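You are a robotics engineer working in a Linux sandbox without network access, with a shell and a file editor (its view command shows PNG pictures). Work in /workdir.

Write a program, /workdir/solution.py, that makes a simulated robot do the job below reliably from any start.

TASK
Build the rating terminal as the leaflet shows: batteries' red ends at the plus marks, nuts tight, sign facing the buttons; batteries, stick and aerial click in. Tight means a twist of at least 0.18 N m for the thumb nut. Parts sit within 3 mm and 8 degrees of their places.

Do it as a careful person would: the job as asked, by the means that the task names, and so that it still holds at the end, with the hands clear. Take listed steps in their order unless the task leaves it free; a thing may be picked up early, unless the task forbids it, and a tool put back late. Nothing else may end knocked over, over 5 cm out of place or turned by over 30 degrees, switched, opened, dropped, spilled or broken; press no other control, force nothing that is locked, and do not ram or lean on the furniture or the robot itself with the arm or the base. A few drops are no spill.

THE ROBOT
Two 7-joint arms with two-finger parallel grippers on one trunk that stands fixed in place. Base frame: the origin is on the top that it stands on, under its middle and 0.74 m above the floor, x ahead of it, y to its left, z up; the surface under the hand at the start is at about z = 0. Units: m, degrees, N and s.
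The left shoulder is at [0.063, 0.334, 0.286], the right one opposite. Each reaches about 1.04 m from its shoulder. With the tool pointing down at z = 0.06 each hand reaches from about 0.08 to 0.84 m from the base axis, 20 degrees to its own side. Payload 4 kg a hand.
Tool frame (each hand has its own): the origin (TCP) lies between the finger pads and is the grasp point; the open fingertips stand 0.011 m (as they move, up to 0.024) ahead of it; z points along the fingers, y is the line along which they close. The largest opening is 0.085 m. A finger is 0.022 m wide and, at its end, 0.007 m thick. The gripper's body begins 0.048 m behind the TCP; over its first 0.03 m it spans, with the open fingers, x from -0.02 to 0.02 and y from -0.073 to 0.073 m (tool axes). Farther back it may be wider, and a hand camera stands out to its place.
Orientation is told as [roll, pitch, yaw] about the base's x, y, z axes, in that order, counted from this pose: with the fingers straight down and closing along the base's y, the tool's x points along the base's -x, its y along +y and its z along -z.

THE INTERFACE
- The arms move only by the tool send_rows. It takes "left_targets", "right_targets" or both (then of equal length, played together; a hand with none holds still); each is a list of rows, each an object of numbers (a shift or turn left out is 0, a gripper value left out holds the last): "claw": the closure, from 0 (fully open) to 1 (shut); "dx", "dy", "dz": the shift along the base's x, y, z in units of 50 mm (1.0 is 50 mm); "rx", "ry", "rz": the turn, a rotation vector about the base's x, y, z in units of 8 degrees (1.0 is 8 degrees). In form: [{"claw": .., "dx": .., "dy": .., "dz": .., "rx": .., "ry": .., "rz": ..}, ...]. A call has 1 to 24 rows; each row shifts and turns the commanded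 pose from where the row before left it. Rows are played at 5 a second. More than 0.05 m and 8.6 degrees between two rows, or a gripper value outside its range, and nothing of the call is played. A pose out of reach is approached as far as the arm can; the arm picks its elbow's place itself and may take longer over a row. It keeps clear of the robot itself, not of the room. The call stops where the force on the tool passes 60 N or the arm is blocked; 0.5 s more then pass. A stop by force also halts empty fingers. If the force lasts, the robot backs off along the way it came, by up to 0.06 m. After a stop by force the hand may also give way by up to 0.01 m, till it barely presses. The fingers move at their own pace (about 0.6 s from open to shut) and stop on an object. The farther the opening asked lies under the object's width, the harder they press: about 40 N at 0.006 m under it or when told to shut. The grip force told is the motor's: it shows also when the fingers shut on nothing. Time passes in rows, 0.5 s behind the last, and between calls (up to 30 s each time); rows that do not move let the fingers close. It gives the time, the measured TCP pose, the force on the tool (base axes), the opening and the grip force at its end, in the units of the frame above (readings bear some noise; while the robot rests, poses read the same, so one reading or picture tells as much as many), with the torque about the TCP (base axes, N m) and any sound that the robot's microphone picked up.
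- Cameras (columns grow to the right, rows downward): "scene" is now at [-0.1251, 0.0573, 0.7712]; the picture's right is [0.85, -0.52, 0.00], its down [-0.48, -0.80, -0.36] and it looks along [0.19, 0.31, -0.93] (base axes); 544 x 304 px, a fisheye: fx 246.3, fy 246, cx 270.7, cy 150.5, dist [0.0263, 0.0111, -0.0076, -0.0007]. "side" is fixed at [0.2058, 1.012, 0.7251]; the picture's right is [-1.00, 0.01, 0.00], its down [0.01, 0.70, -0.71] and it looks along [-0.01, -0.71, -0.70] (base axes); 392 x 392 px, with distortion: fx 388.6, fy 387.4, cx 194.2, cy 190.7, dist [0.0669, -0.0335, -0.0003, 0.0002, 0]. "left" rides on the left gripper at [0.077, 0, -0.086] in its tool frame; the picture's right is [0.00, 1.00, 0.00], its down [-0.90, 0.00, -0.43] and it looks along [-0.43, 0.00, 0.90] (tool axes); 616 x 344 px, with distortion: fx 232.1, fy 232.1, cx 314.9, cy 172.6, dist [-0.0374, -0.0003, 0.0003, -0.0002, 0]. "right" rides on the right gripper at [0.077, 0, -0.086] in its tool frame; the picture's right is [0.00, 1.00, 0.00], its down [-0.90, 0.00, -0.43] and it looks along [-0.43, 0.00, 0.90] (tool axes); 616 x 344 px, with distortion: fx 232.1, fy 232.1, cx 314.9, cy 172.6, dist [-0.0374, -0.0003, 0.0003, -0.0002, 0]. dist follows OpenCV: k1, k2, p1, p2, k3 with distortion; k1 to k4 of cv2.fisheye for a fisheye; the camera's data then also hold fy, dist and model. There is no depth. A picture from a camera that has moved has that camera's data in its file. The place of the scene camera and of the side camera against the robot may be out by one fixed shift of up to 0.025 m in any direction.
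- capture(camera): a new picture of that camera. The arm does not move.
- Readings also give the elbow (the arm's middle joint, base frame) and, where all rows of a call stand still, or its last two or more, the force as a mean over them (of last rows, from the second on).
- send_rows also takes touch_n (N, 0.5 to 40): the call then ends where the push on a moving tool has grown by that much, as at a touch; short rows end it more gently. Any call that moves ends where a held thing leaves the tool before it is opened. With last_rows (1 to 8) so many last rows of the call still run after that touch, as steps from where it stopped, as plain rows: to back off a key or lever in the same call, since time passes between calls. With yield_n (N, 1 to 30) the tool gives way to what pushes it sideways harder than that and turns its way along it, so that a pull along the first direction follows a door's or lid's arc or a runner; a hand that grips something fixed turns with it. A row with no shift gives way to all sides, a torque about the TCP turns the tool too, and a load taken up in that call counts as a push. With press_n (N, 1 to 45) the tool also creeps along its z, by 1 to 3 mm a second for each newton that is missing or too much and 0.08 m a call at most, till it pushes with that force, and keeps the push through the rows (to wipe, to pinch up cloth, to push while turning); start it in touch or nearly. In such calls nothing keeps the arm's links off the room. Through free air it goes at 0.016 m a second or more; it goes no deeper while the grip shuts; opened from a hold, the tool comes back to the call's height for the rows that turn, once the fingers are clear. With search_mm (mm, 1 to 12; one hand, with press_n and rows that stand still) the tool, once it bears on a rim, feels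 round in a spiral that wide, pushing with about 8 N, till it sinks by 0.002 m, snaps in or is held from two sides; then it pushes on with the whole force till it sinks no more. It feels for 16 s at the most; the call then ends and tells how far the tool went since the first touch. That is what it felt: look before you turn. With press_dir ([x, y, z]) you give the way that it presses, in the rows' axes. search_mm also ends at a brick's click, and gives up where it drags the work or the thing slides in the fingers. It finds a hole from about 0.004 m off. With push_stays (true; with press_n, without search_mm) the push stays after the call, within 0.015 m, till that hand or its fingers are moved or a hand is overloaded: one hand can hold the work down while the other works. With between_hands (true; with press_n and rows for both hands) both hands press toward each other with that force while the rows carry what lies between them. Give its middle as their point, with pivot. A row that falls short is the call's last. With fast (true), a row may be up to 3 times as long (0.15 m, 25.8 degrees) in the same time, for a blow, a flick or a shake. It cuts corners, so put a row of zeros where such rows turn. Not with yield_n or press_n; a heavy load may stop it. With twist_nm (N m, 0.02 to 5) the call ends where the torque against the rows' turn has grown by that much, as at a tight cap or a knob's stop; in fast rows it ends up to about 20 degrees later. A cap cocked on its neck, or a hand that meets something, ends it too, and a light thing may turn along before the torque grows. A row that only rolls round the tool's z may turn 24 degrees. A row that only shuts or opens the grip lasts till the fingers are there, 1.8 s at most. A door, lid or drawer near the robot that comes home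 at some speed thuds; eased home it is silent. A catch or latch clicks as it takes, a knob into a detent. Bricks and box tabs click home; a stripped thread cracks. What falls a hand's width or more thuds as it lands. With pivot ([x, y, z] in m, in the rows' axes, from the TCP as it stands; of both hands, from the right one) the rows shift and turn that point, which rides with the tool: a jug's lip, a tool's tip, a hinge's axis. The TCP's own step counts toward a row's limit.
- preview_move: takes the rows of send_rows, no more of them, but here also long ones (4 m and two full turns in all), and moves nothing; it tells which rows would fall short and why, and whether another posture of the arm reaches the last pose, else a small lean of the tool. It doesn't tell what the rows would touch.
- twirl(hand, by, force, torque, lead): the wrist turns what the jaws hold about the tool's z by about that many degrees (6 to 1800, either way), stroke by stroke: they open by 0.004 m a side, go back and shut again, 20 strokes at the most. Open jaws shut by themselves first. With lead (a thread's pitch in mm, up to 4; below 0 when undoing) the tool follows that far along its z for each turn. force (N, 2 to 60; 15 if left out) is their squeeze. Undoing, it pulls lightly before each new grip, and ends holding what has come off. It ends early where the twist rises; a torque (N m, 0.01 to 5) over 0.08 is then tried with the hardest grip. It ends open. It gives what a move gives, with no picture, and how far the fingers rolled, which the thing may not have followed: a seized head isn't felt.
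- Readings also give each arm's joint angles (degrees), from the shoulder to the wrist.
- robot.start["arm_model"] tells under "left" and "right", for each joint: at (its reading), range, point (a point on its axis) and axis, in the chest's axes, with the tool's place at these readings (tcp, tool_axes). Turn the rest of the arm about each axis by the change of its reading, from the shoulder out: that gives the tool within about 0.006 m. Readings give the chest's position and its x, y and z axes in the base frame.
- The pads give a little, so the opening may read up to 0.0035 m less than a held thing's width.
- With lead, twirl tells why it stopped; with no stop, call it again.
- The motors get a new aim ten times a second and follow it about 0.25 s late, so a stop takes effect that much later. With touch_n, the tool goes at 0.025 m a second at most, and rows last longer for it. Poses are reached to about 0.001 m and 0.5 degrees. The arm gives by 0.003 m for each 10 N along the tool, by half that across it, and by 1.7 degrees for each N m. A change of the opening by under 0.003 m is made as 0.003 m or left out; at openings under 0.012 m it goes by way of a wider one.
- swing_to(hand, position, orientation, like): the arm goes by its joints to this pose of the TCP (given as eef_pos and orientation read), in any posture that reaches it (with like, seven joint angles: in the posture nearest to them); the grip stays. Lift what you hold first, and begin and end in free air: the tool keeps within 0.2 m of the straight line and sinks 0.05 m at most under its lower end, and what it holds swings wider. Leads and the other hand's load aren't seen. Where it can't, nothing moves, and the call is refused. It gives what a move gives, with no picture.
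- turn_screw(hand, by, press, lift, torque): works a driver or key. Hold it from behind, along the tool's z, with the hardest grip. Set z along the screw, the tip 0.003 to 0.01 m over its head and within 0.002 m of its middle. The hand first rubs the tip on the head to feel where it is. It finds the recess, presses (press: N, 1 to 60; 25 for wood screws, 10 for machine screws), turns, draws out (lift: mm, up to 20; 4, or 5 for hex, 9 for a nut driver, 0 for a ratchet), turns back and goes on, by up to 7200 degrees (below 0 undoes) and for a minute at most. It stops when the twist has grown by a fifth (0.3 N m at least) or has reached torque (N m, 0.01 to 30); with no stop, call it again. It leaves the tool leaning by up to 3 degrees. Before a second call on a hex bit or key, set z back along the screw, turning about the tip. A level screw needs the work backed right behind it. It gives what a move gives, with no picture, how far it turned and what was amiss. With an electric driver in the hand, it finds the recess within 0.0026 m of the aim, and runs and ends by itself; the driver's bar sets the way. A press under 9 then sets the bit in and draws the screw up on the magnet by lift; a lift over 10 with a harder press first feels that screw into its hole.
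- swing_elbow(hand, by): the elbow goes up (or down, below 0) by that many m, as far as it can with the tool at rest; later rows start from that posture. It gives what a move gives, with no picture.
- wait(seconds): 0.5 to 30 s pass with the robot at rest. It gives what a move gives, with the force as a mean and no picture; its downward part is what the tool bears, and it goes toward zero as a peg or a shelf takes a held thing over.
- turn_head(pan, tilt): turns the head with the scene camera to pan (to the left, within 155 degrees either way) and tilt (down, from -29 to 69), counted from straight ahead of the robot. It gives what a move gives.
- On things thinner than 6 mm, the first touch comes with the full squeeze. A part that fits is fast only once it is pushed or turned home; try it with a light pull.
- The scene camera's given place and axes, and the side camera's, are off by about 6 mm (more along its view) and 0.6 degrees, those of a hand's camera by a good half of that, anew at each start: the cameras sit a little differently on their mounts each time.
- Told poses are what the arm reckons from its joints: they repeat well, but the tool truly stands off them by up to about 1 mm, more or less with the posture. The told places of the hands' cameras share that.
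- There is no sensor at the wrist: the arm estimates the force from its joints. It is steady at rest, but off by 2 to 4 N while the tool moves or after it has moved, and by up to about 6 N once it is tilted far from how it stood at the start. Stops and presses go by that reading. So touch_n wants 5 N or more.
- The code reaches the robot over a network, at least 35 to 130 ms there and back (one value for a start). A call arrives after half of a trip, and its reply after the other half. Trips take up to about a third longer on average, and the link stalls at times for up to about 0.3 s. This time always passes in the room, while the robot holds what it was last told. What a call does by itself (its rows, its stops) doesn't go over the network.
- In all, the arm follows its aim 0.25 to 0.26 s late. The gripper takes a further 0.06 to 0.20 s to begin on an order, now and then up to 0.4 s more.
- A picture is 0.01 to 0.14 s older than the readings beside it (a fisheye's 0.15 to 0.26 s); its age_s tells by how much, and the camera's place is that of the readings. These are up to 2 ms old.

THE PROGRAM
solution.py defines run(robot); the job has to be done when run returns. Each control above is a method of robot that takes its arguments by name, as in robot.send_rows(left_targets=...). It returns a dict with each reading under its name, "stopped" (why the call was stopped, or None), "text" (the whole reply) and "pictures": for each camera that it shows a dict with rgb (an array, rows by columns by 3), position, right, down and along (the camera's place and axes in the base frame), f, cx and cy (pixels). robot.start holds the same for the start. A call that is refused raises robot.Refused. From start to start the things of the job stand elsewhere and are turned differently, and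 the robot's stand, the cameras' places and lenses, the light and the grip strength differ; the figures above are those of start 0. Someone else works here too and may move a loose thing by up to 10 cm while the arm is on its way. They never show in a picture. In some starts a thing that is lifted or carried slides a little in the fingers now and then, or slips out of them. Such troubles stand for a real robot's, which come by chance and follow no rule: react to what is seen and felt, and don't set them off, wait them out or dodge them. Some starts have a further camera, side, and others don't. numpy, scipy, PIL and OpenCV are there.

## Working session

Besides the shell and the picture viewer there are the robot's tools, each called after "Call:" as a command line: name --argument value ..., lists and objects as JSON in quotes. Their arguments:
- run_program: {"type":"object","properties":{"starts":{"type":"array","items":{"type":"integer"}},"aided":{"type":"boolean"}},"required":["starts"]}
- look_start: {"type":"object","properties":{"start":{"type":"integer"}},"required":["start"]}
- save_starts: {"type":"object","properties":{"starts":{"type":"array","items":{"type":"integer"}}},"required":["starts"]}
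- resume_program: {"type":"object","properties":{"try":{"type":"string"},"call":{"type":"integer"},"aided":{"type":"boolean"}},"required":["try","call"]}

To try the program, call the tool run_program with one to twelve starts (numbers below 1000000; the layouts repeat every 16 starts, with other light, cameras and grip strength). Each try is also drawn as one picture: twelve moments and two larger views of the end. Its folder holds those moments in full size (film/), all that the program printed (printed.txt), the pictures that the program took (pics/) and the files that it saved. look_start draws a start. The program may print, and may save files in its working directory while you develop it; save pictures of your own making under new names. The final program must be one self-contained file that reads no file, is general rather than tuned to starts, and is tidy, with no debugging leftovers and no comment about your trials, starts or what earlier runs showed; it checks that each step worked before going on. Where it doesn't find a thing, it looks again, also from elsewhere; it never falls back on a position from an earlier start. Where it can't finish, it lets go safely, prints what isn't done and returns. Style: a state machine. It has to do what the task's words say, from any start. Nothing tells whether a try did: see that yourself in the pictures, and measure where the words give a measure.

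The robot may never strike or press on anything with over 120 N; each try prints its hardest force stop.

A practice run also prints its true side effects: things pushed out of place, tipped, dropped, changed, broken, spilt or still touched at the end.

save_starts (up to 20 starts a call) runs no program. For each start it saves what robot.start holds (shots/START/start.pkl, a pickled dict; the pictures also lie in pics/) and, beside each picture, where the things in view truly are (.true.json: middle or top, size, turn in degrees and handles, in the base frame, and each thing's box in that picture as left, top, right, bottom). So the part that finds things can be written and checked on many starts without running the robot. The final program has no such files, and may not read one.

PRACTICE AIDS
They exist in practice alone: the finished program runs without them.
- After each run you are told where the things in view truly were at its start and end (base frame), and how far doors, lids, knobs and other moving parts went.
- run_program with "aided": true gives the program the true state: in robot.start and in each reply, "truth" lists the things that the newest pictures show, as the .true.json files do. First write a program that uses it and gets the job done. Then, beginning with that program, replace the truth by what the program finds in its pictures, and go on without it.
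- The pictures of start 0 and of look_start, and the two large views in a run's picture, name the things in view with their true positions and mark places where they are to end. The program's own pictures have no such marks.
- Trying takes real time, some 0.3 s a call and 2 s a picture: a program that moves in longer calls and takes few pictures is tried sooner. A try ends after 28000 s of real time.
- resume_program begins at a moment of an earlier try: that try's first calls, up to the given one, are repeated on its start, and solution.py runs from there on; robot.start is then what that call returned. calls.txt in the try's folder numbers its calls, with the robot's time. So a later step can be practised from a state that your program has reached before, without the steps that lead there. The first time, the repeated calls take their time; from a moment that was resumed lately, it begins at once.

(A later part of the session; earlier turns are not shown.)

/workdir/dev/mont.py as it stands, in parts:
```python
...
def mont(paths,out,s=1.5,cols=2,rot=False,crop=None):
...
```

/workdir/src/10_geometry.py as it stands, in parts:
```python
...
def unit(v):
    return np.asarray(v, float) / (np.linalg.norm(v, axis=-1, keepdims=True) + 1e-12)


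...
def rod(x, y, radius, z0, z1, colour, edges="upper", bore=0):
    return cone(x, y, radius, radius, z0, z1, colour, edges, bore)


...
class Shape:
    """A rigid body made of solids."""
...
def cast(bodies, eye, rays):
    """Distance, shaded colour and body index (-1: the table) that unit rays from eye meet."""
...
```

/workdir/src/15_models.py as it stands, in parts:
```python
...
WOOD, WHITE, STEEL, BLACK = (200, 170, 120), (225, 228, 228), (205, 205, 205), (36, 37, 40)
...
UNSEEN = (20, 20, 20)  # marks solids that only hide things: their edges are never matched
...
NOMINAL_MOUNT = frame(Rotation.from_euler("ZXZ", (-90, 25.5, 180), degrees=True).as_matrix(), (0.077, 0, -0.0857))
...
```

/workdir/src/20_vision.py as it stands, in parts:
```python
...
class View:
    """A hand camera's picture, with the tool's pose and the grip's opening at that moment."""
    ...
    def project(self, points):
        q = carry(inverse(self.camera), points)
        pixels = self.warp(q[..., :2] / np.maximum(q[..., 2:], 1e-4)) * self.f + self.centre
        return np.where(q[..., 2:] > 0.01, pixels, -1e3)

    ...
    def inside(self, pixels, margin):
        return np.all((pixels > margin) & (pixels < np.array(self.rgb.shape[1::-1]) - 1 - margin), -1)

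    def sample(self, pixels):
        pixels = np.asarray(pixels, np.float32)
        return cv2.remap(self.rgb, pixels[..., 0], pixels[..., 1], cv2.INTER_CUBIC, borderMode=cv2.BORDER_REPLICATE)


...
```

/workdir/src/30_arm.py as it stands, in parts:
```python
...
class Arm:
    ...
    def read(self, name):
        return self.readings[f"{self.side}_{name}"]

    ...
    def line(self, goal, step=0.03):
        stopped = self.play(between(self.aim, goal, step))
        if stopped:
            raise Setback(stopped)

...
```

Call:
run_program --starts '[33,34,35,36,37,39,40]' --aided true

```text
start 33: the program ran to its end; ended at 33 s after 33 calls; force stops 0; side effects: none; picture: runs/010_start33/film.png
truly, at the start (base frame, m): terminal case middle [0.245, 0.266, 0.022], turned -88.0 degrees; switch board middle [0.308, 0.558, 0.02], turned -116.0 degrees; face plate middle [0.203, 0.642, 0.024], turned -112.0 degrees; one-star button middle [0.083, -0.002, 0.015], turned 107.0 degrees; two-star button middle [0.226, 0.083, 0.02], turned -93.0 degrees; three-star button middle [0.101, -0.161, 0.015], turned -85.0 degrees; four-star button middle [0.224, 0.033, 0.02], turned -93.0 degrees; five-star button middle [0.222, -0.017, 0.02], turned -93.0 degrees; counter sign middle [0.386, -0.024, 0.05], turned -93.0 degrees; battery middle [0.122, 0.116, 0.007], turned -52.0 degrees; battery middle [0.455, -0.046, 0.007], turned 30.0 degrees; battery middle [0.345, 0.069, 0.019], turned -97.0 degrees; thumb nut middle [0.296, 0.056, 0.019], turned -142.0 degrees; thumb nut middle [0.232, -0.11, 0.019], turned -101.0 degrees; memory stick middle [0.381, 0.066, 0.025], turned -93.0 degrees; aerial middle [0.372, -0.114, 0.052], turned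 -93.0 degrees
truly, at the end (base frame, m): terminal case middle [0.245, 0.266, 0.022], turned -88.0 degrees; switch board middle [0.308, 0.558, 0.02], turned -116.0 degrees; face plate middle [0.203, 0.642, 0.024], turned -112.0 degrees; one-star button middle [0.083, -0.002, 0.015], turned 107.0 degrees; two-star button middle [0.226, 0.083, 0.02], turned -93.0 degrees; three-star button middle [0.101, -0.161, 0.015], turned -85.0 degrees; four-star button middle [0.224, 0.033, 0.02], turned -93.0 degrees; five-star button middle [0.222, -0.017, 0.02], turned -93.0 degrees; counter sign middle [0.386, -0.024, 0.05], turned -93.0 degrees; battery middle [0.122, 0.116, 0.007], turned -52.0 degrees; battery middle [0.455, -0.046, 0.007], turned 30.0 degrees; battery middle [0.345, 0.069, 0.019], turned -97.0 degrees; thumb nut middle [0.296, 0.056, 0.019], turned -142.0 degrees; thumb nut middle [0.232, -0.11, 0.019], turned -101.0 degrees; memory stick middle [0.381, 0.066, 0.025], turned -93.0 degrees; aerial middle [0.372, -0.114, 0.052], turned -93.0 degrees

start 34: the program ran to its end; ended at 38 s after 34 calls; force stops 0; side effects: none; picture: runs/010_start34/film.png
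truly, at the start (base frame, m): terminal case middle [0.253, 0.193, 0.022], turned 11.0 degrees; switch board middle [0.356, 0.427, 0.02], turned -75.0 degrees; face plate middle [0.227, 0.464, 0.023], turned 107.0 degrees; one-star button middle [0.169, -0.078, 0.015], turned 69.0 degrees; two-star button middle [0.236, -0.061, 0.02], turned -90.0 degrees; three-star button middle [0.196, -0.251, 0.015], turned 166.0 degrees; four-star button middle [0.236, -0.111, 0.02], turned -90.0 degrees; five-star button middle [0.236, -0.161, 0.02], turned -90.0 degrees; counter sign middle [0.401, -0.16, 0.05], turned -90.0 degrees; battery middle [0.128, -0.029, 0.007], turned 24.0 degrees; battery middle [0.117, -0.225, 0.007], turned 34.0 degrees; battery middle [0.353, -0.317, 0.007], turned -18.0 degrees; thumb nut middle [0.344, -0.116, 0.019], turned -90.0 degrees; thumb nut middle [0.305, -0.231, 0.019], turned 25.0 degrees; memory stick middle [0.391, -0.071, 0.025], turned -90.0 degrees; aerial middle [0.391, -0.251, 0.052], turned -90.0 degrees
truly, at the end (base frame, m): terminal case middle [0.253, 0.193, 0.022], turned 11.0 degrees; switch board middle [0.356, 0.427, 0.02], turned -75.0 degrees; face plate middle [0.227, 0.464, 0.023], turned 107.0 degrees; one-star button middle [0.169, -0.078, 0.015], turned 69.0 degrees; two-star button middle [0.236, -0.061, 0.02], turned -90.0 degrees; three-star button middle [0.196, -0.251, 0.015], turned 166.0 degrees; four-star button middle [0.236, -0.111, 0.02], turned -90.0 degrees; five-star button middle [0.236, -0.161, 0.02], turned -90.0 degrees; counter sign middle [0.401, -0.16, 0.05], turned -90.0 degrees; battery middle [0.128, -0.029, 0.007], turned 24.0 degrees; battery middle [0.117, -0.225, 0.007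], turned 34.0 degrees; battery middle [0.353, -0.317, 0.007], turned -18.0 degrees; thumb nut middle [0.344, -0.116, 0.019], turned -90.0 degrees; thumb nut middle [0.305, -0.231, 0.019], turned 25.0 degrees; memory stick middle [0.391, -0.071, 0.025], turned -90.0 degrees; aerial middle [0.391, -0.251, 0.052], turned -90.0 degrees

start 35: the program crashed; ended at 12 s after 7 calls; force stops 0; side effects: none; picture: runs/010_start35/film.png
truly, at the start (base frame, m): terminal case middle [0.242, 0.405, 0.022], turned -100.0 degrees; switch board middle [0.396, 0.703, 0.02], turned -89.0 degrees; face plate middle [0.209, 0.749, 0.025], turned -172.0 degrees; one-star button middle [0.215, 0.025, 0.02], turned -90.0 degrees; two-star button middle [0.107, 0.253, 0.015], turned 16.0 degrees; three-star button middle [0.088, -0.053, 0.015], turned -139.0 degrees; four-star button middle [0.215, 0.125, 0.02], turned -90.0 degrees; five-star button middle [0.025, 0.151, 0.015], turned 33.0 degrees; counter sign middle [0.38, 0.075, 0.05], turned -90.0 degrees; battery middle [0.412, 0.267, 0.007], turned -108.0 degrees; battery middle [0.368, 0.337, 0.007], turned -83.0 degrees; battery middle [0.452, 0.032, 0.007], turned -25.0 degrees; thumb nut middle [0.323, 0.12, 0.019], turned -90.0 degrees; thumb nut middle [0.326, -0.021, 0.019], turned -106.0 degrees; memory stick middle [0.37, 0.165, 0.025], turned -90.0 degrees; aerial middle [0.37, -0.015, 0.052], turned -90.0 degrees
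truly, at the end (base frame, m): terminal case middle [0.242, 0.405, 0.022], turned -100.0 degrees; switch board middle [0.396, 0.703, 0.02], turned -89.0 degrees; face plate middle [0.209, 0.749, 0.025], turned -172.0 degrees; one-star button middle [0.215, 0.025, 0.02], turned -90.0 degrees; two-star button middle [0.107, 0.253, 0.015], turned 16.0 degrees; three-star button middle [0.088, -0.053, 0.015], turned -139.0 degrees; four-star button middle [0.215, 0.125, 0.02], turned -90.0 degrees; five-star button middle [0.025, 0.151, 0.015], turned 33.0 degrees; counter sign middle [0.38, 0.075, 0.05], turned -90.0 degrees; battery middle [0.412, 0.267, 0.007], turned -108.0 degrees; battery middle [0.368, 0.337, 0.007], turned -83.0 degrees; battery middle [0.452, 0.032, 0.007], turned -25.0 degrees; thumb nut middle [0.323, 0.12, 0.019], turned -90.0 degrees; thumb nut middle [0.326, -0.021, 0.019], turned -106.0 degrees; memory stick middle [0.37, 0.165, 0.025], turned -90.0 degrees; aerial middle [0.37, -0.015, 0.052], turned -90.0 degrees
Traceback (most recent call last):
  File "solution.py", line 797, in run
    go(l,pointing((.24,.66,.33),240)); go(r,pointing((.36,-.38,.33),170))
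                                       ~~^^^^^^^^^^^^^^^^^^^^^^^^^^^^^^^^
  File "solution.py", line 791, in go
    a.travel(T,[(TRUNK,np.eye(4))]+other(a).bodies)
    ~~~~~~~~^^^^^^^^^^^^^^^^^^^^^^^^^^^^^^^^^^^^^^^
  File "solution.py", line 783, in travel
    raise Setback(stopped)
<run_path>.Setback: the arm fell short

start 36: the program ran to its end; ended at 35 s after 33 calls; force stops 0; side effects: none; picture: runs/010_start36/film.png
truly, at the start (base frame, m): terminal case middle [0.305, 0.256, 0.022], turned -91.0 degrees; switch board middle [0.361, 0.526, 0.02], turned -87.0 degrees; face plate middle [0.206, 0.604, 0.022], turned 115.0 degrees; one-star button middle [0.042, 0.072, 0.015], turned -179.0 degrees; two-star button middle [0.105, 0.058, 0.015], turned -18.0 degrees; three-star button middle [0.131, -0.147, 0.015], turned 149.0 degrees; four-star button middle [0.215, 0.025, 0.02], turned -90.0 degrees; five-star button middle [0.215, -0.025, 0.02], turned -90.0 degrees; counter sign middle [0.38, -0.025, 0.05], turned -90.0 degrees; battery middle [0.129, 0.229, 0.007], turned 129.0 degrees; battery middle [0.321, -0.211, 0.007], turned 94.0 degrees; battery middle [0.275, 0.052, 0.019], turned 173.0 degrees; thumb nut middle [0.334, 0.05, 0.019], turned 5.0 degrees; thumb nut middle [0.333, -0.108, 0.019], turned 16.0 degrees; memory stick middle [0.37, 0.065, 0.025], turned -90.0 degrees; aerial middle [0.37, -0.115, 0.052], turned -90.0 degrees
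truly, at the end (base frame, m): terminal case middle [0.305, 0.256, 0.022], turned -91.0 degrees; switch board middle [0.361, 0.526, 0.02], turned -87.0 degrees; face plate middle [0.206, 0.604, 0.022], turned 115.0 degrees; one-star button middle [0.042, 0.072, 0.015], turned -179.0 degrees; two-star button middle [0.105, 0.058, 0.015], turned -18.0 degrees; three-star button middle [0.131, -0.147, 0.015], turned 149.0 degrees; four-star button middle [0.215, 0.025, 0.02], turned -90.0 degrees; five-star button middle [0.215, -0.025, 0.02], turned -90.0 degrees; counter sign middle [0.38, -0.025, 0.05], turned -90.0 degrees; battery middle [0.129, 0.229, 0.007], turned 129.0 degrees; battery middle [0.321, -0.211, 0.007], turned 94.0 degrees; battery middle [0.275, 0.052, 0.019], turned 173.0 degrees; thumb nut middle [0.334, 0.05, 0.019], turned 5.0 degrees; thumb nut middle [0.333, -0.108, 0.019], turned 16.0 degrees; memory stick middle [0.37, 0.065, 0.025], turned -90.0 degrees; aerial middle [0.37, -0.115, 0.052], turned -90.0 degrees

start 37: the program ran to its end; ended at 37 s after 34 calls; force stops 0; side effects: none; picture: runs/010_start37/film.png
truly, at the start (base frame, m): terminal case middle [0.32, 0.218, 0.022], turned 73.0 degrees; switch board middle [0.348, 0.581, 0.02], turned -76.0 degrees; face plate middle [0.224, 0.551, 0.024], turned -76.0 degrees; one-star button middle [0.215, -0.125, 0.02], turned -90.0 degrees; two-star button middle [0.121, 0.106, 0.015], turned 30.0 degrees; three-star button middle [0.287, -0.288, 0.015], turned -73.0 degrees; four-star button middle [0.173, -0.033, 0.015], turned 96.0 degrees; five-star button middle [0.126, -0.088, 0.015], turned 70.0 degrees; counter sign middle [0.38, -0.075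, 0.05], turned -90.0 degrees; battery middle [0.123, -0.212, 0.007], turned 158.0 degrees; battery middle [0.302, 0.021, 0.019], turned 41.0 degrees; battery middle [0.455, -0.143, 0.007], turned 129.0 degrees; thumb nut middle [0.346, -0.056, 0.019], turned 29.0 degrees; thumb nut middle [0.291, -0.222, 0.007], turned -170.0 degrees; memory stick middle [0.37, 0.015, 0.025], turned -90.0 degrees; aerial middle [0.37, -0.165, 0.052], turned -90.0 degrees
truly, at the end (base frame, m): terminal case middle [0.32, 0.218, 0.022], turned 73.0 degrees; switch board middle [0.348, 0.581, 0.02], turned -76.0 degrees; face plate middle [0.224, 0.551, 0.024], turned -76.0 degrees; one-star button middle [0.215, -0.125, 0.02], turned -90.0 degrees; two-star button middle [0.121, 0.106, 0.015], turned 30.0 degrees; three-star button middle [0.287, -0.288, 0.015], turned -73.0 degrees; four-star button middle [0.173, -0.033, 0.015], turned 96.0 degrees; five-star button middle [0.126, -0.088, 0.015], turned 70.0 degrees; counter sign middle [0.38, -0.075, 0.05], turned -90.0 degrees; battery middle [0.123, -0.212, 0.007], turned 158.0 degrees; battery middle [0.302, 0.021, 0.019], turned 41.0 degrees; battery middle [0.455, -0.143, 0.007], turned 129.0 degrees; thumb nut middle [0.346, -0.056, 0.019], turned 29.0 degrees; thumb nut middle [0.291, -0.222, 0.007], turned -170.0 degrees; memory stick middle [0.37, 0.015, 0.025], turned -90.0 degrees; aerial middle [0.37, -0.165, 0.052], turned -90.0 degrees

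start 39: the program ran to its end; ended at 38 s after 34 calls; force stops 0; side effects: none; picture: runs/010_start39/film.png
truly, at the start (base frame, m): terminal case middle [0.275, 0.289, 0.022], turned 0.0 degrees; switch board middle [0.325, 0.546, 0.02], turned -112.0 degrees; face plate middle [0.208, 0.594, 0.024], turned -112.0 degrees; one-star button middle [0.102, -0.066, 0.015], turned -143.0 degrees; two-star button middle [0.267, 0.084, 0.015], turned 73.0 degrees; three-star button middle [0.091, -0.162, 0.015], turned -67.0 degrees; four-star button middle [0.054, 0.119, 0.015], turned 106.0 degrees; five-star button middle [0.221, -0.054, 0.02], turned -91.0 degrees; counter sign middle [0.386, -0.055, 0.05], turned -91.0 degrees; battery middle [0.236, -0.201, 0.007], turned -6.0 degrees; battery middle [0.455, -0.134, 0.007], turned 93.0 degrees; battery middle [0.481, -0.064, 0.007], turned 105.0 degrees; thumb nut middle [0.33, -0.01, 0.019], turned -91.0 degrees; thumb nut middle [0.356, -0.092, 0.019], turned -15.0 degrees; memory stick middle [0.377, 0.035, 0.025], turned -91.0 degrees; aerial middle [0.376, -0.145, 0.052], turned -91.0 degrees
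truly, at the end (base frame, m): terminal case middle [0.275, 0.289, 0.022], turned 0.0 degrees; switch board middle [0.325, 0.546, 0.02], turned -112.0 degrees; face plate middle [0.208, 0.594, 0.024], turned -112.0 degrees; one-star button middle [0.102, -0.066, 0.015], turned -143.0 degrees; two-star button middle [0.267, 0.084, 0.015], turned 73.0 degrees; three-star button middle [0.091, -0.162, 0.015], turned -67.0 degrees; four-star button middle [0.054, 0.119, 0.015], turned 106.0 degrees; five-star button middle [0.221, -0.054, 0.02], turned -91.0 degrees; counter sign middle [0.386, -0.055, 0.05], turned -91.0 degrees; battery middle [0.236, -0.201, 0.007], turned -6.0 degrees; battery middle [0.455, -0.134, 0.007], turned 93.0 degrees; battery middle [0.481, -0.064, 0.007], turned 105.0 degrees; thumb nut middle [0.33, -0.01, 0.019], turned -91.0 degrees; thumb nut middle [0.356, -0.092, 0.019], turned -15.0 degrees; memory stick middle [0.377, 0.035, 0.025], turned -91.0 degrees; aerial middle [0.376, -0.145, 0.052], turned -91.0 degrees

start 40: the program ran to its end; ended at 37 s after 34 calls; force stops 0; side effects: none; picture: runs/010_start40/film.png
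truly, at the start (base frame, m): terminal case middle [0.245, 0.167, 0.022], turned -94.0 degrees; switch board middle [0.348, 0.507, 0.02], turned -86.0 degrees; face plate middle [0.174, 0.565, 0.023], turned 121.0 degrees; one-star button middle [0.202, -0.244, 0.015], turned 13.0 degrees; two-star button middle [0.102, -0.009, 0.015], turned 130.0 degrees; three-star button middle [0.354, -0.305, 0.015], turned -130.0 degrees; four-star button middle [0.23, -0.078, 0.02], turned -86.0 degrees; five-star button middle [0.07, -0.111, 0.015], turned -94.0 degrees; counter sign middle [0.398, -0.116, 0.05], turned -86.0 degrees; battery middle [0.245, -0.017, 0.019], turned -172.0 degrees; battery middle [0.124, 0.037, 0.007], turned 24.0 degrees; battery middle [0.466, -0.184, 0.007], turned -101.0 degrees; thumb nut middle [0.338, -0.075, 0.019], turned -86.0 degrees; thumb nut middle [0.37, -0.156, 0.019], turned -164.0 degrees; memory stick middle [0.382, -0.027, 0.025], turned -86.0 degrees; aerial middle [0.394, -0.207, 0.052], turned -86.0 degrees
truly, at the end (base frame, m): terminal case middle [0.245, 0.167, 0.022], turned -94.0 degrees; switch board middle [0.348, 0.507, 0.02], turned -86.0 degrees; face plate middle [0.174, 0.565, 0.023], turned 121.0 degrees; one-star button middle [0.202, -0.244, 0.015], turned 13.0 degrees; two-star button middle [0.102, -0.009, 0.015], turned 130.0 degrees; three-star button middle [0.354, -0.305, 0.015], turned -130.0 degrees; four-star button middle [0.23, -0.078, 0.02], turned -86.0 degrees; five-star button middle [0.07, -0.111, 0.015], turned -94.0 degrees; counter sign middle [0.398, -0.116, 0.05], turned -86.0 degrees; battery middle [0.245, -0.017, 0.019], turned -172.0 degrees; battery middle [0.124, 0.037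, 0.007], turned 24.0 degrees; battery middle [0.466, -0.184, 0.007], turned -101.0 degrees; thumb nut middle [0.338, -0.075, 0.019], turned -86.0 degrees; thumb nut middle [0.37, -0.156, 0.019], turned -164.0 degrees; memory stick middle [0.382, -0.027, 0.025], turned -86.0 degrees; aerial middle [0.394, -0.207, 0.052], turned -86.0 degrees
```

```bash
cd /workdir; cat runs/010_start35/calls.txt | cut -c1-400; python - <<'E'
import pickle
s=pickle.load(open('/workdir/shots/3/start.pkl','rb'))
print({k:v for k,v in s.items() if k not in('pictures','text','arm_model')})
E
```

```text
1 0.8 s send_rows
2 1.5 s send_rows
3 1.8 s preview_move
4 5.5 s send_rows
5 5.6 s preview_move
6 10.9 s send_rows
7 11.8 s send_rows
{'stopped': None, 'time': 0.0, 'left_eef_pos': [0.3789, 0.4653, 0.3227], 'left_orientation': [-0.1, 0.0, 0.1], 'left_wrist_force': [0.0, 0.0, 0.0], 'left_torque': [0.0, 0.0, 0.0], 'left_grip_width': 0.0852, 'left_grasp_force': 0.1, 'left_joint angles': [-3.3, 5.3, 22.2, 98.4, -2.1, 76.7, -154.2], 'left_elbow': [0.1009, 0.3379, 0.705], 'right_eef_pos': [0.3709, 0.0635, 0.2401], 'right_orientation': [0.0, 0.0, 0.1], 'right_wrist_force': [0.0, 0.0, 0.0], 'right_torque': [0.0, 0.0, 0.0], 'right_grip_width': 0.0852, 'right_grasp_force': 0.1, 'right_joint angles': [51.5, 29.1, -0.1, 80.2, 0.1, 70.7, 128.5], 'right_elbow': [0.1921, -0.1729, 0.654], 'chest position': [0.0001, -0.0002, 0.286], 'chest axes': [[1.0, 0.0004, 0.0], [-0.0004, 1.0, 0.0], [0.0, 0.0, 1.0]], 'head pan, tilt': [39.1, 54.7]}
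```

View /workdir/runs/010_start35/film.png

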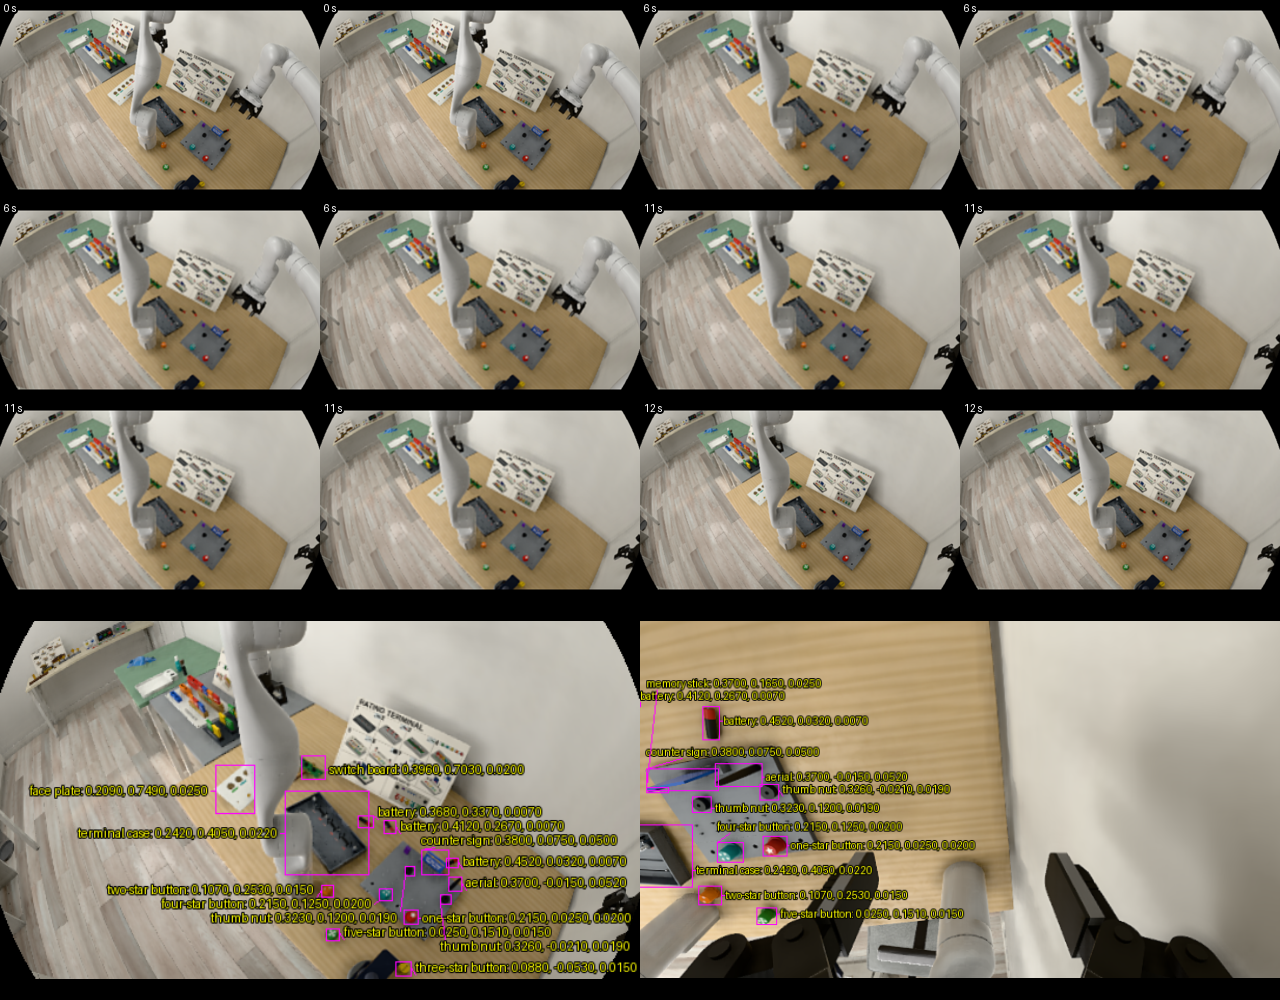

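```bash
cd /workdir; cat > dev/w1.py <<'E'
exec(open('/workdir/dev/lib0.py').read())
ims=[]
for i in range(16):
    s=pickle.load(open(f'shots/{i}/start.pkl','rb'))
    X,Y=np.meshgrid(np.arange(.9,-.15,-.005),np.arange(1.1,-.9,-.005),indexing='ij')
    P=np.stack([X,Y,0*X],-1); acc=np.zeros(X.shape+(3,)); got=np.zeros(X.shape,bool)
    for c in ('right','left'):
        v=View(s['pictures'][c],NOMINAL_MOUNT,.085); px=v.project(P); ok=v.inside(px,1)&~got
        hid=cast(v.hiding,v.eye,unit(P[ok]-v.eye))[2]>=0; ok[ok]=~hid
        acc[ok]=v.sample(px)[ok]; got|=ok
    p=s['pictures']['scene']; R=np.column_stack([p['right'],p['down'],p['along']]); q=(P-p['position'])@R
    K=np.array([[p['f'],0,p['cx']],[0,p['fy'],p['cy']],[0,0,1]])
    px=cv2.fisheye.projectPoints(q.reshape(-1,1,3),np.zeros(3),np.zeros(3),K,np.array(p['dist']))[0].reshape(X.shape+(2,)).astype(np.float32)
    sc=cv2.remap(p['rgb'],px[...,0],px[...,1],cv2.INTER_LINEAR); acc[~got]=sc[~got]*.8
    im=np.clip(acc,0,255).astype(np.uint8)[:,:,::-1].copy()
    for y in (-.4,-.6,-.8,.9): j=int((1.1-y)/.005); cv2.line(im,(j,0),(j,12),(255,0,255)); cv2.line(im,(j,100),(j,106),(255,0,255))
    cv2.putText(im,str(i),(4,16),0,.6,(255,0,255),2); ims.append(im)
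sys.path.insert(0,'dev'); from mont import mont
mont(ims,'v/a.png',1,4)
E
python dev/w1.py
```

```text
(no output)
```

View /workdir/v/a.png

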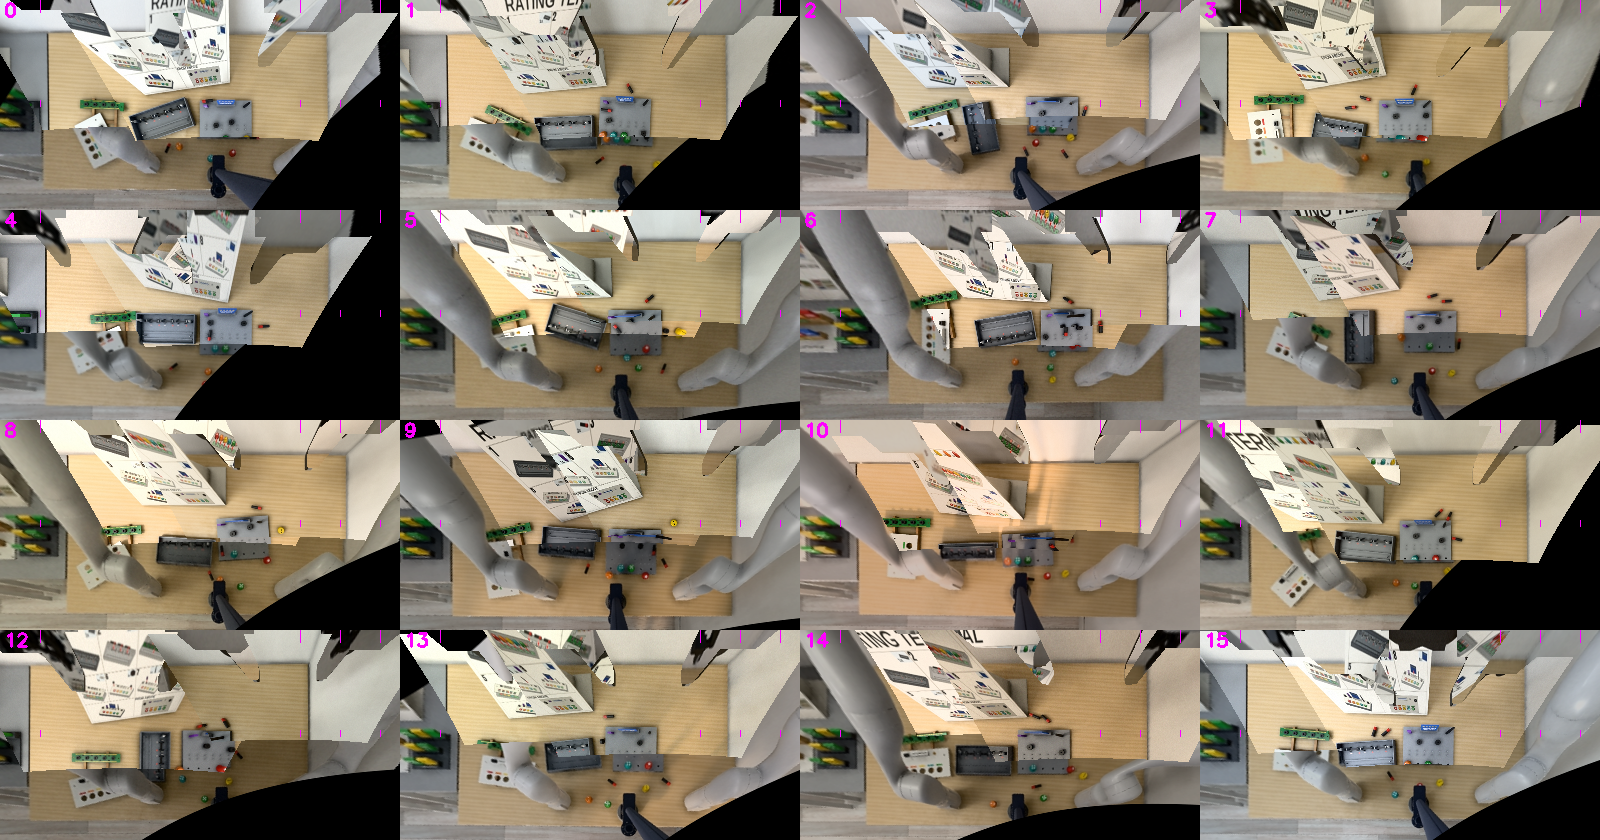

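```bash
cd /workdir
cat > dev/data.py <<'E'
exec(open('/workdir/dev/lib0.py').read())
sys.path.insert(0,'/workdir'); sys.path.insert(0,'/workdir/dev'); from truthlib import truth; from mont import mont
def survey(path):
    L=pickle.load(open(path+'/log.pkl','rb')); vs=[]
    for e in L:
        v=View(e['pic'],NOMINAL_MOUNT,e['w']); v.side=e['cam']
        v.hiding+=[(Shape([rod(0,0,100,-420,25,UNSEEN,None)]),e['other'][0])]; vs.append(v)
    return vs
def startviews(i):
    s=pickle.load(open(f'/workdir/shots/{i}/start.pkl','rb')); return [View(s['pictures'][c],NOMINAL_MOUNT,.085) for c in('left','right')]
SURV=[p for p in sorted(glob.glob('/workdir/runs/009*')+glob.glob('/workdir/runs/010*')) if glob.glob(p+'/log.pkl')]
def num(p): return int(p.split('start')[-1])
E
cat > dev/c1.py <<'E'
exec(open('/workdir/dev/data.py').read())
import matplotlib; matplotlib.use('Agg'); import matplotlib.pyplot as plt
E
python dev/c1.py; python - <<'E'
exec(open('/workdir/dev/data.py').read())
ims=[]
for p in SURV:
    vs=survey(p)
    for k in (1,3,5): ims.append(vs[k].rgb[:,:,::-1].astype(np.uint8))
mont(ims,'v/a.png',0.8,3)
E
```

```text
Traceback (most recent call last):
  File "/workdir/dev/c1.py", line 2, in <module>
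    import matplotlib; matplotlib.use('Agg'); import matplotlib.pyplot as plt
    ^^^^^^^^^^^^^^^^^
ModuleNotFoundError: No module named 'matplotlib'
```

View /workdir/v/a.png

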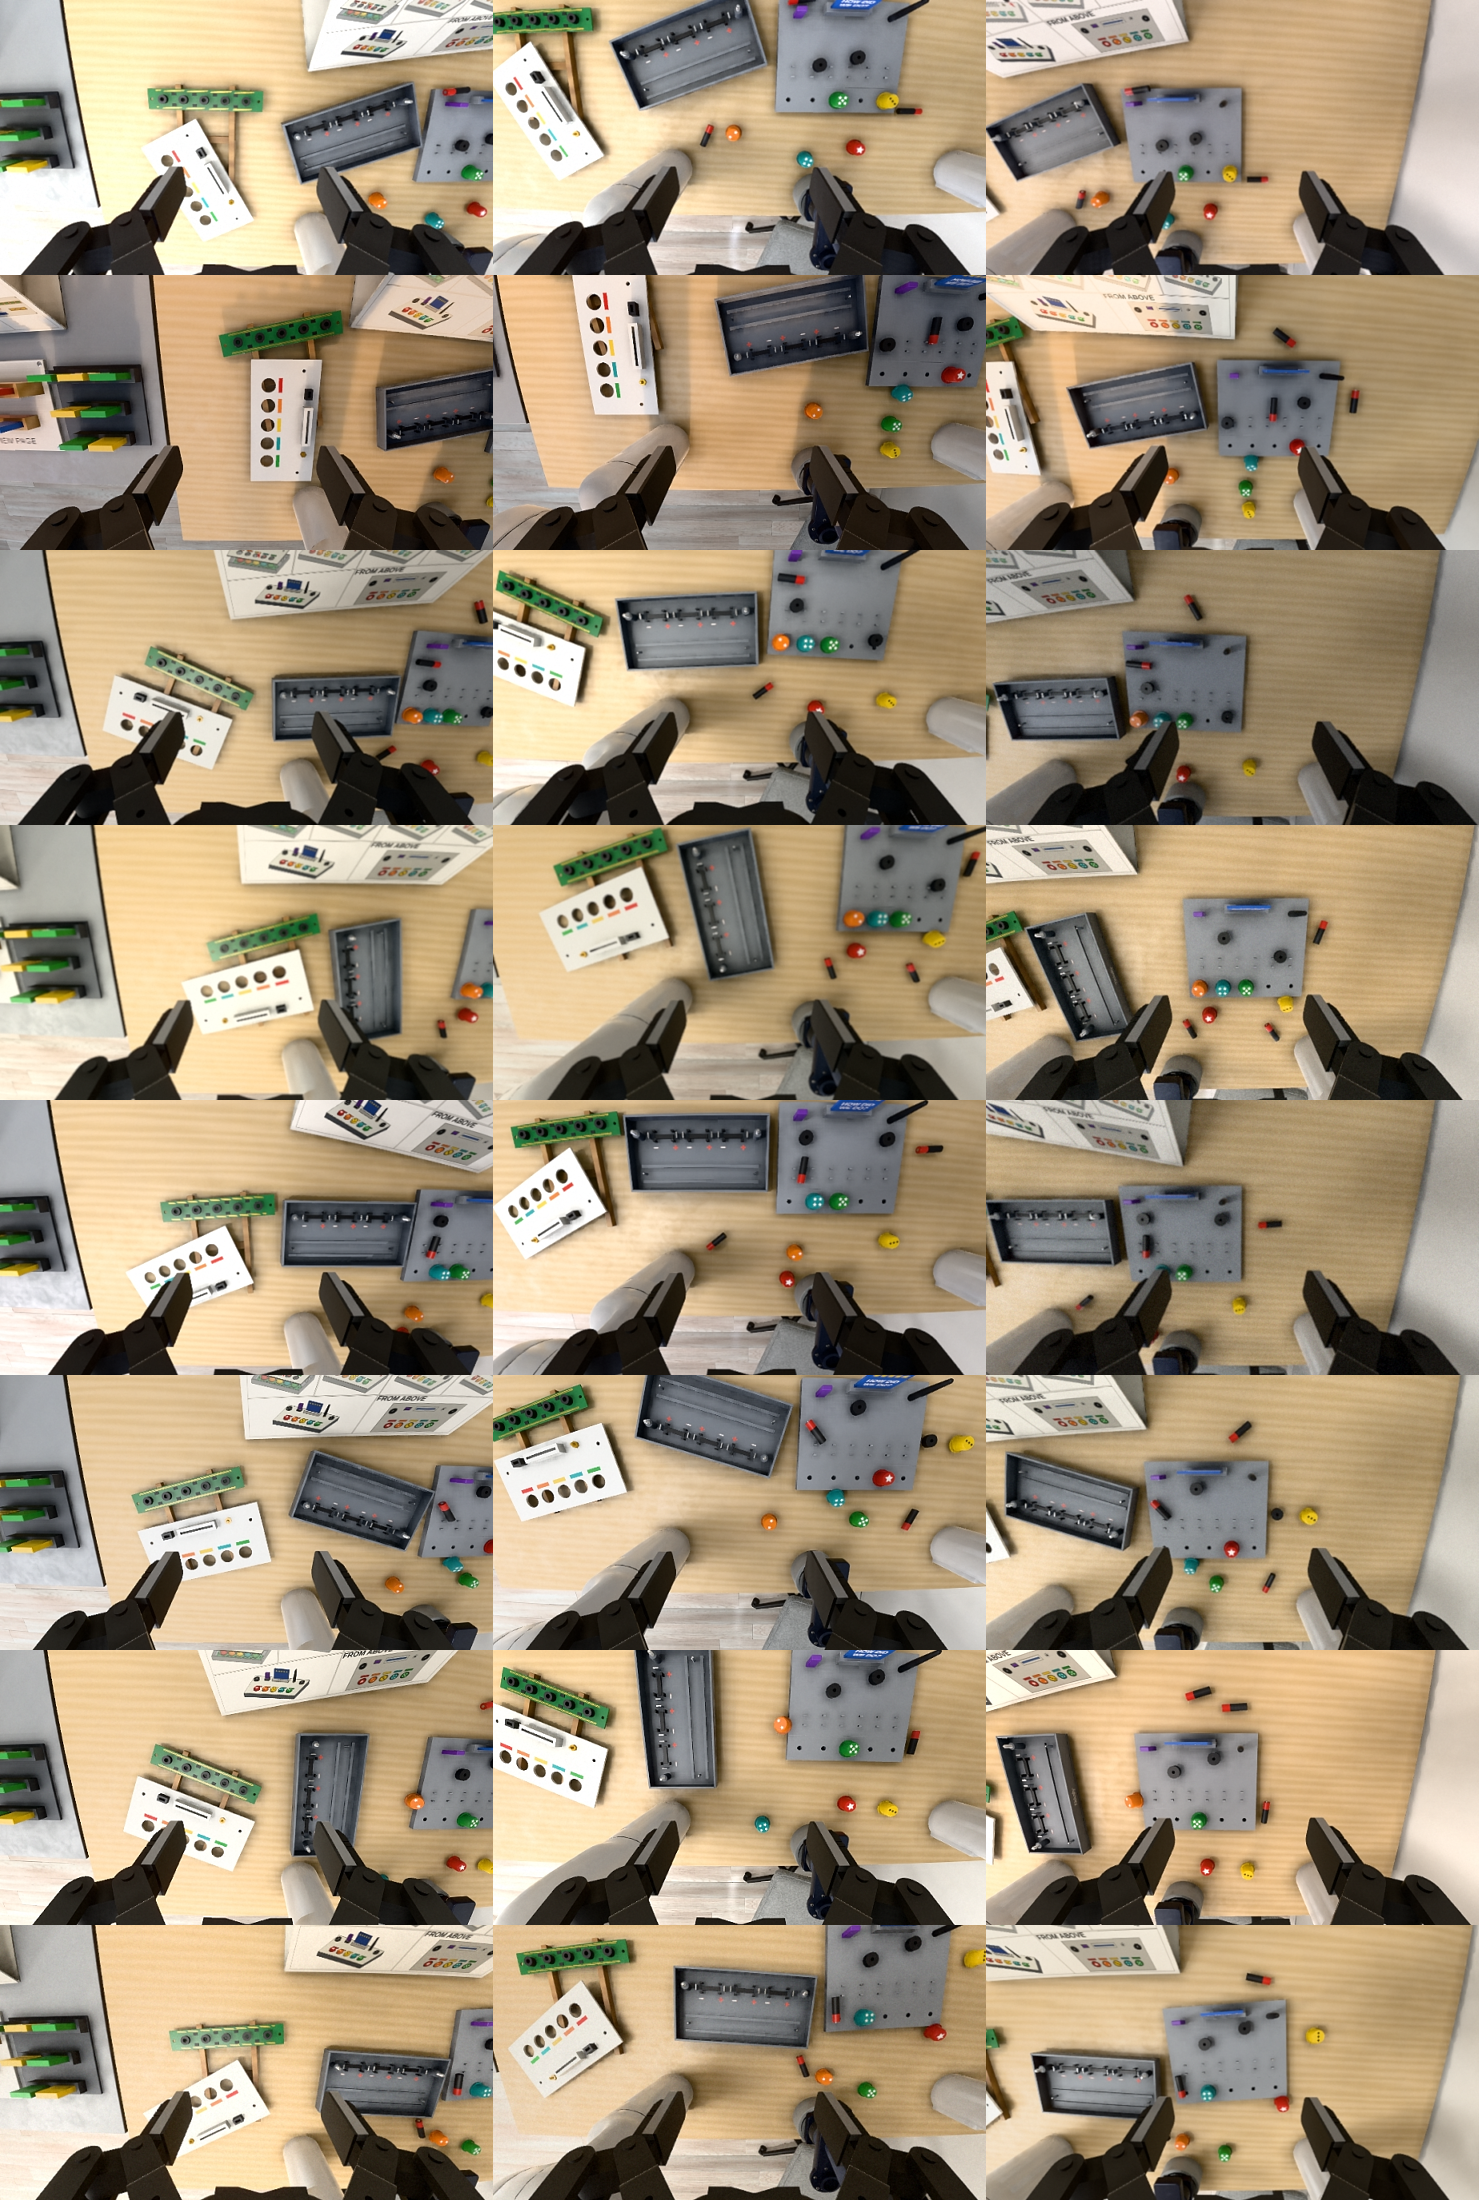

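```bash
cd /workdir; cat > src/22_colours.py <<'E'


TONES = ("other", "wood", "white", "grey", "black", "red", "orange", "yellow", "green", "teal", "blue", "purple")
TONE = {name: index for index, name in enumerate(TONES)}
HUES = {"red": (345, 375, 0.5), "orange": (15, 39, 0.66), "yellow": (41, 66, 0.64), "green": (85, 163, 0.25),
        "teal": (163, 200, 0.4), "blue": (207, 240, 0.5), "purple": (255, 310, 0.35)}


def classify(rgb):
    """The tone of each pixel of a picture whose light has been evened out."""
    hue, saturation, value = np.moveaxis(cv2.cvtColor(np.ascontiguousarray(rgb, np.float32), cv2.COLOR_RGB2HSV), -1, 0)
    tones = np.where(value > 178, TONE["white"], TONE["grey"]).astype(np.uint8)
    tones[(hue > 15) & (hue < 62) & (saturation > 0.2)] = TONE["wood"]
    tones[(value < 62) & (saturation * value < 30)] = TONE["black"]
    for name, (low, high, least) in HUES.items():
        tones[((hue - low) % 360 < high - low) & (saturation > least) & (saturation * value > 24 + 75 * (low < 50 or high > 360) * least)] = TONE[name]
    return tones


def evened(rgb):
    """The picture with the colour cast and the exposure that make the table's wood look as usual."""
    hue, saturation, value = np.moveaxis(cv2.cvtColor(rgb[::4, ::4].copy(), cv2.COLOR_RGB2HSV), -1, 0)
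    wood = rgb[::4, ::4][(hue > 20) & (hue < 55) & (saturation > 0.22) & (saturation < 0.6) & (value > 70)]
    if len(wood) < 400:
        return rgb
    gains = np.array(WOOD) / np.median(wood, 0)
    return rgb * gains.mean() * (gains / gains.mean()) ** 0.7
E
cat > dev/c1.py <<'E'
exec(open('/workdir/dev/data.py').read())
PAL=np.array([(255,0,255),(200,170,120),(255,255,255),(130,130,140),(0,0,0),(255,0,0),(255,128,0),(255,255,0),(0,180,0),(0,200,200),(0,0,255),(140,0,200)],np.uint8)[:,::-1]
ims=[]
for p in SURV:
    vs=survey(p)
    for k in (1,3,5): ims.append(PAL[classify(evened(cv2.GaussianBlur(vs[k].rgb,(0,0),0.7)))])
mont(ims,'v/a.png',0.8,3)
E
python dev/c1.py
```

```text
(no output)
```

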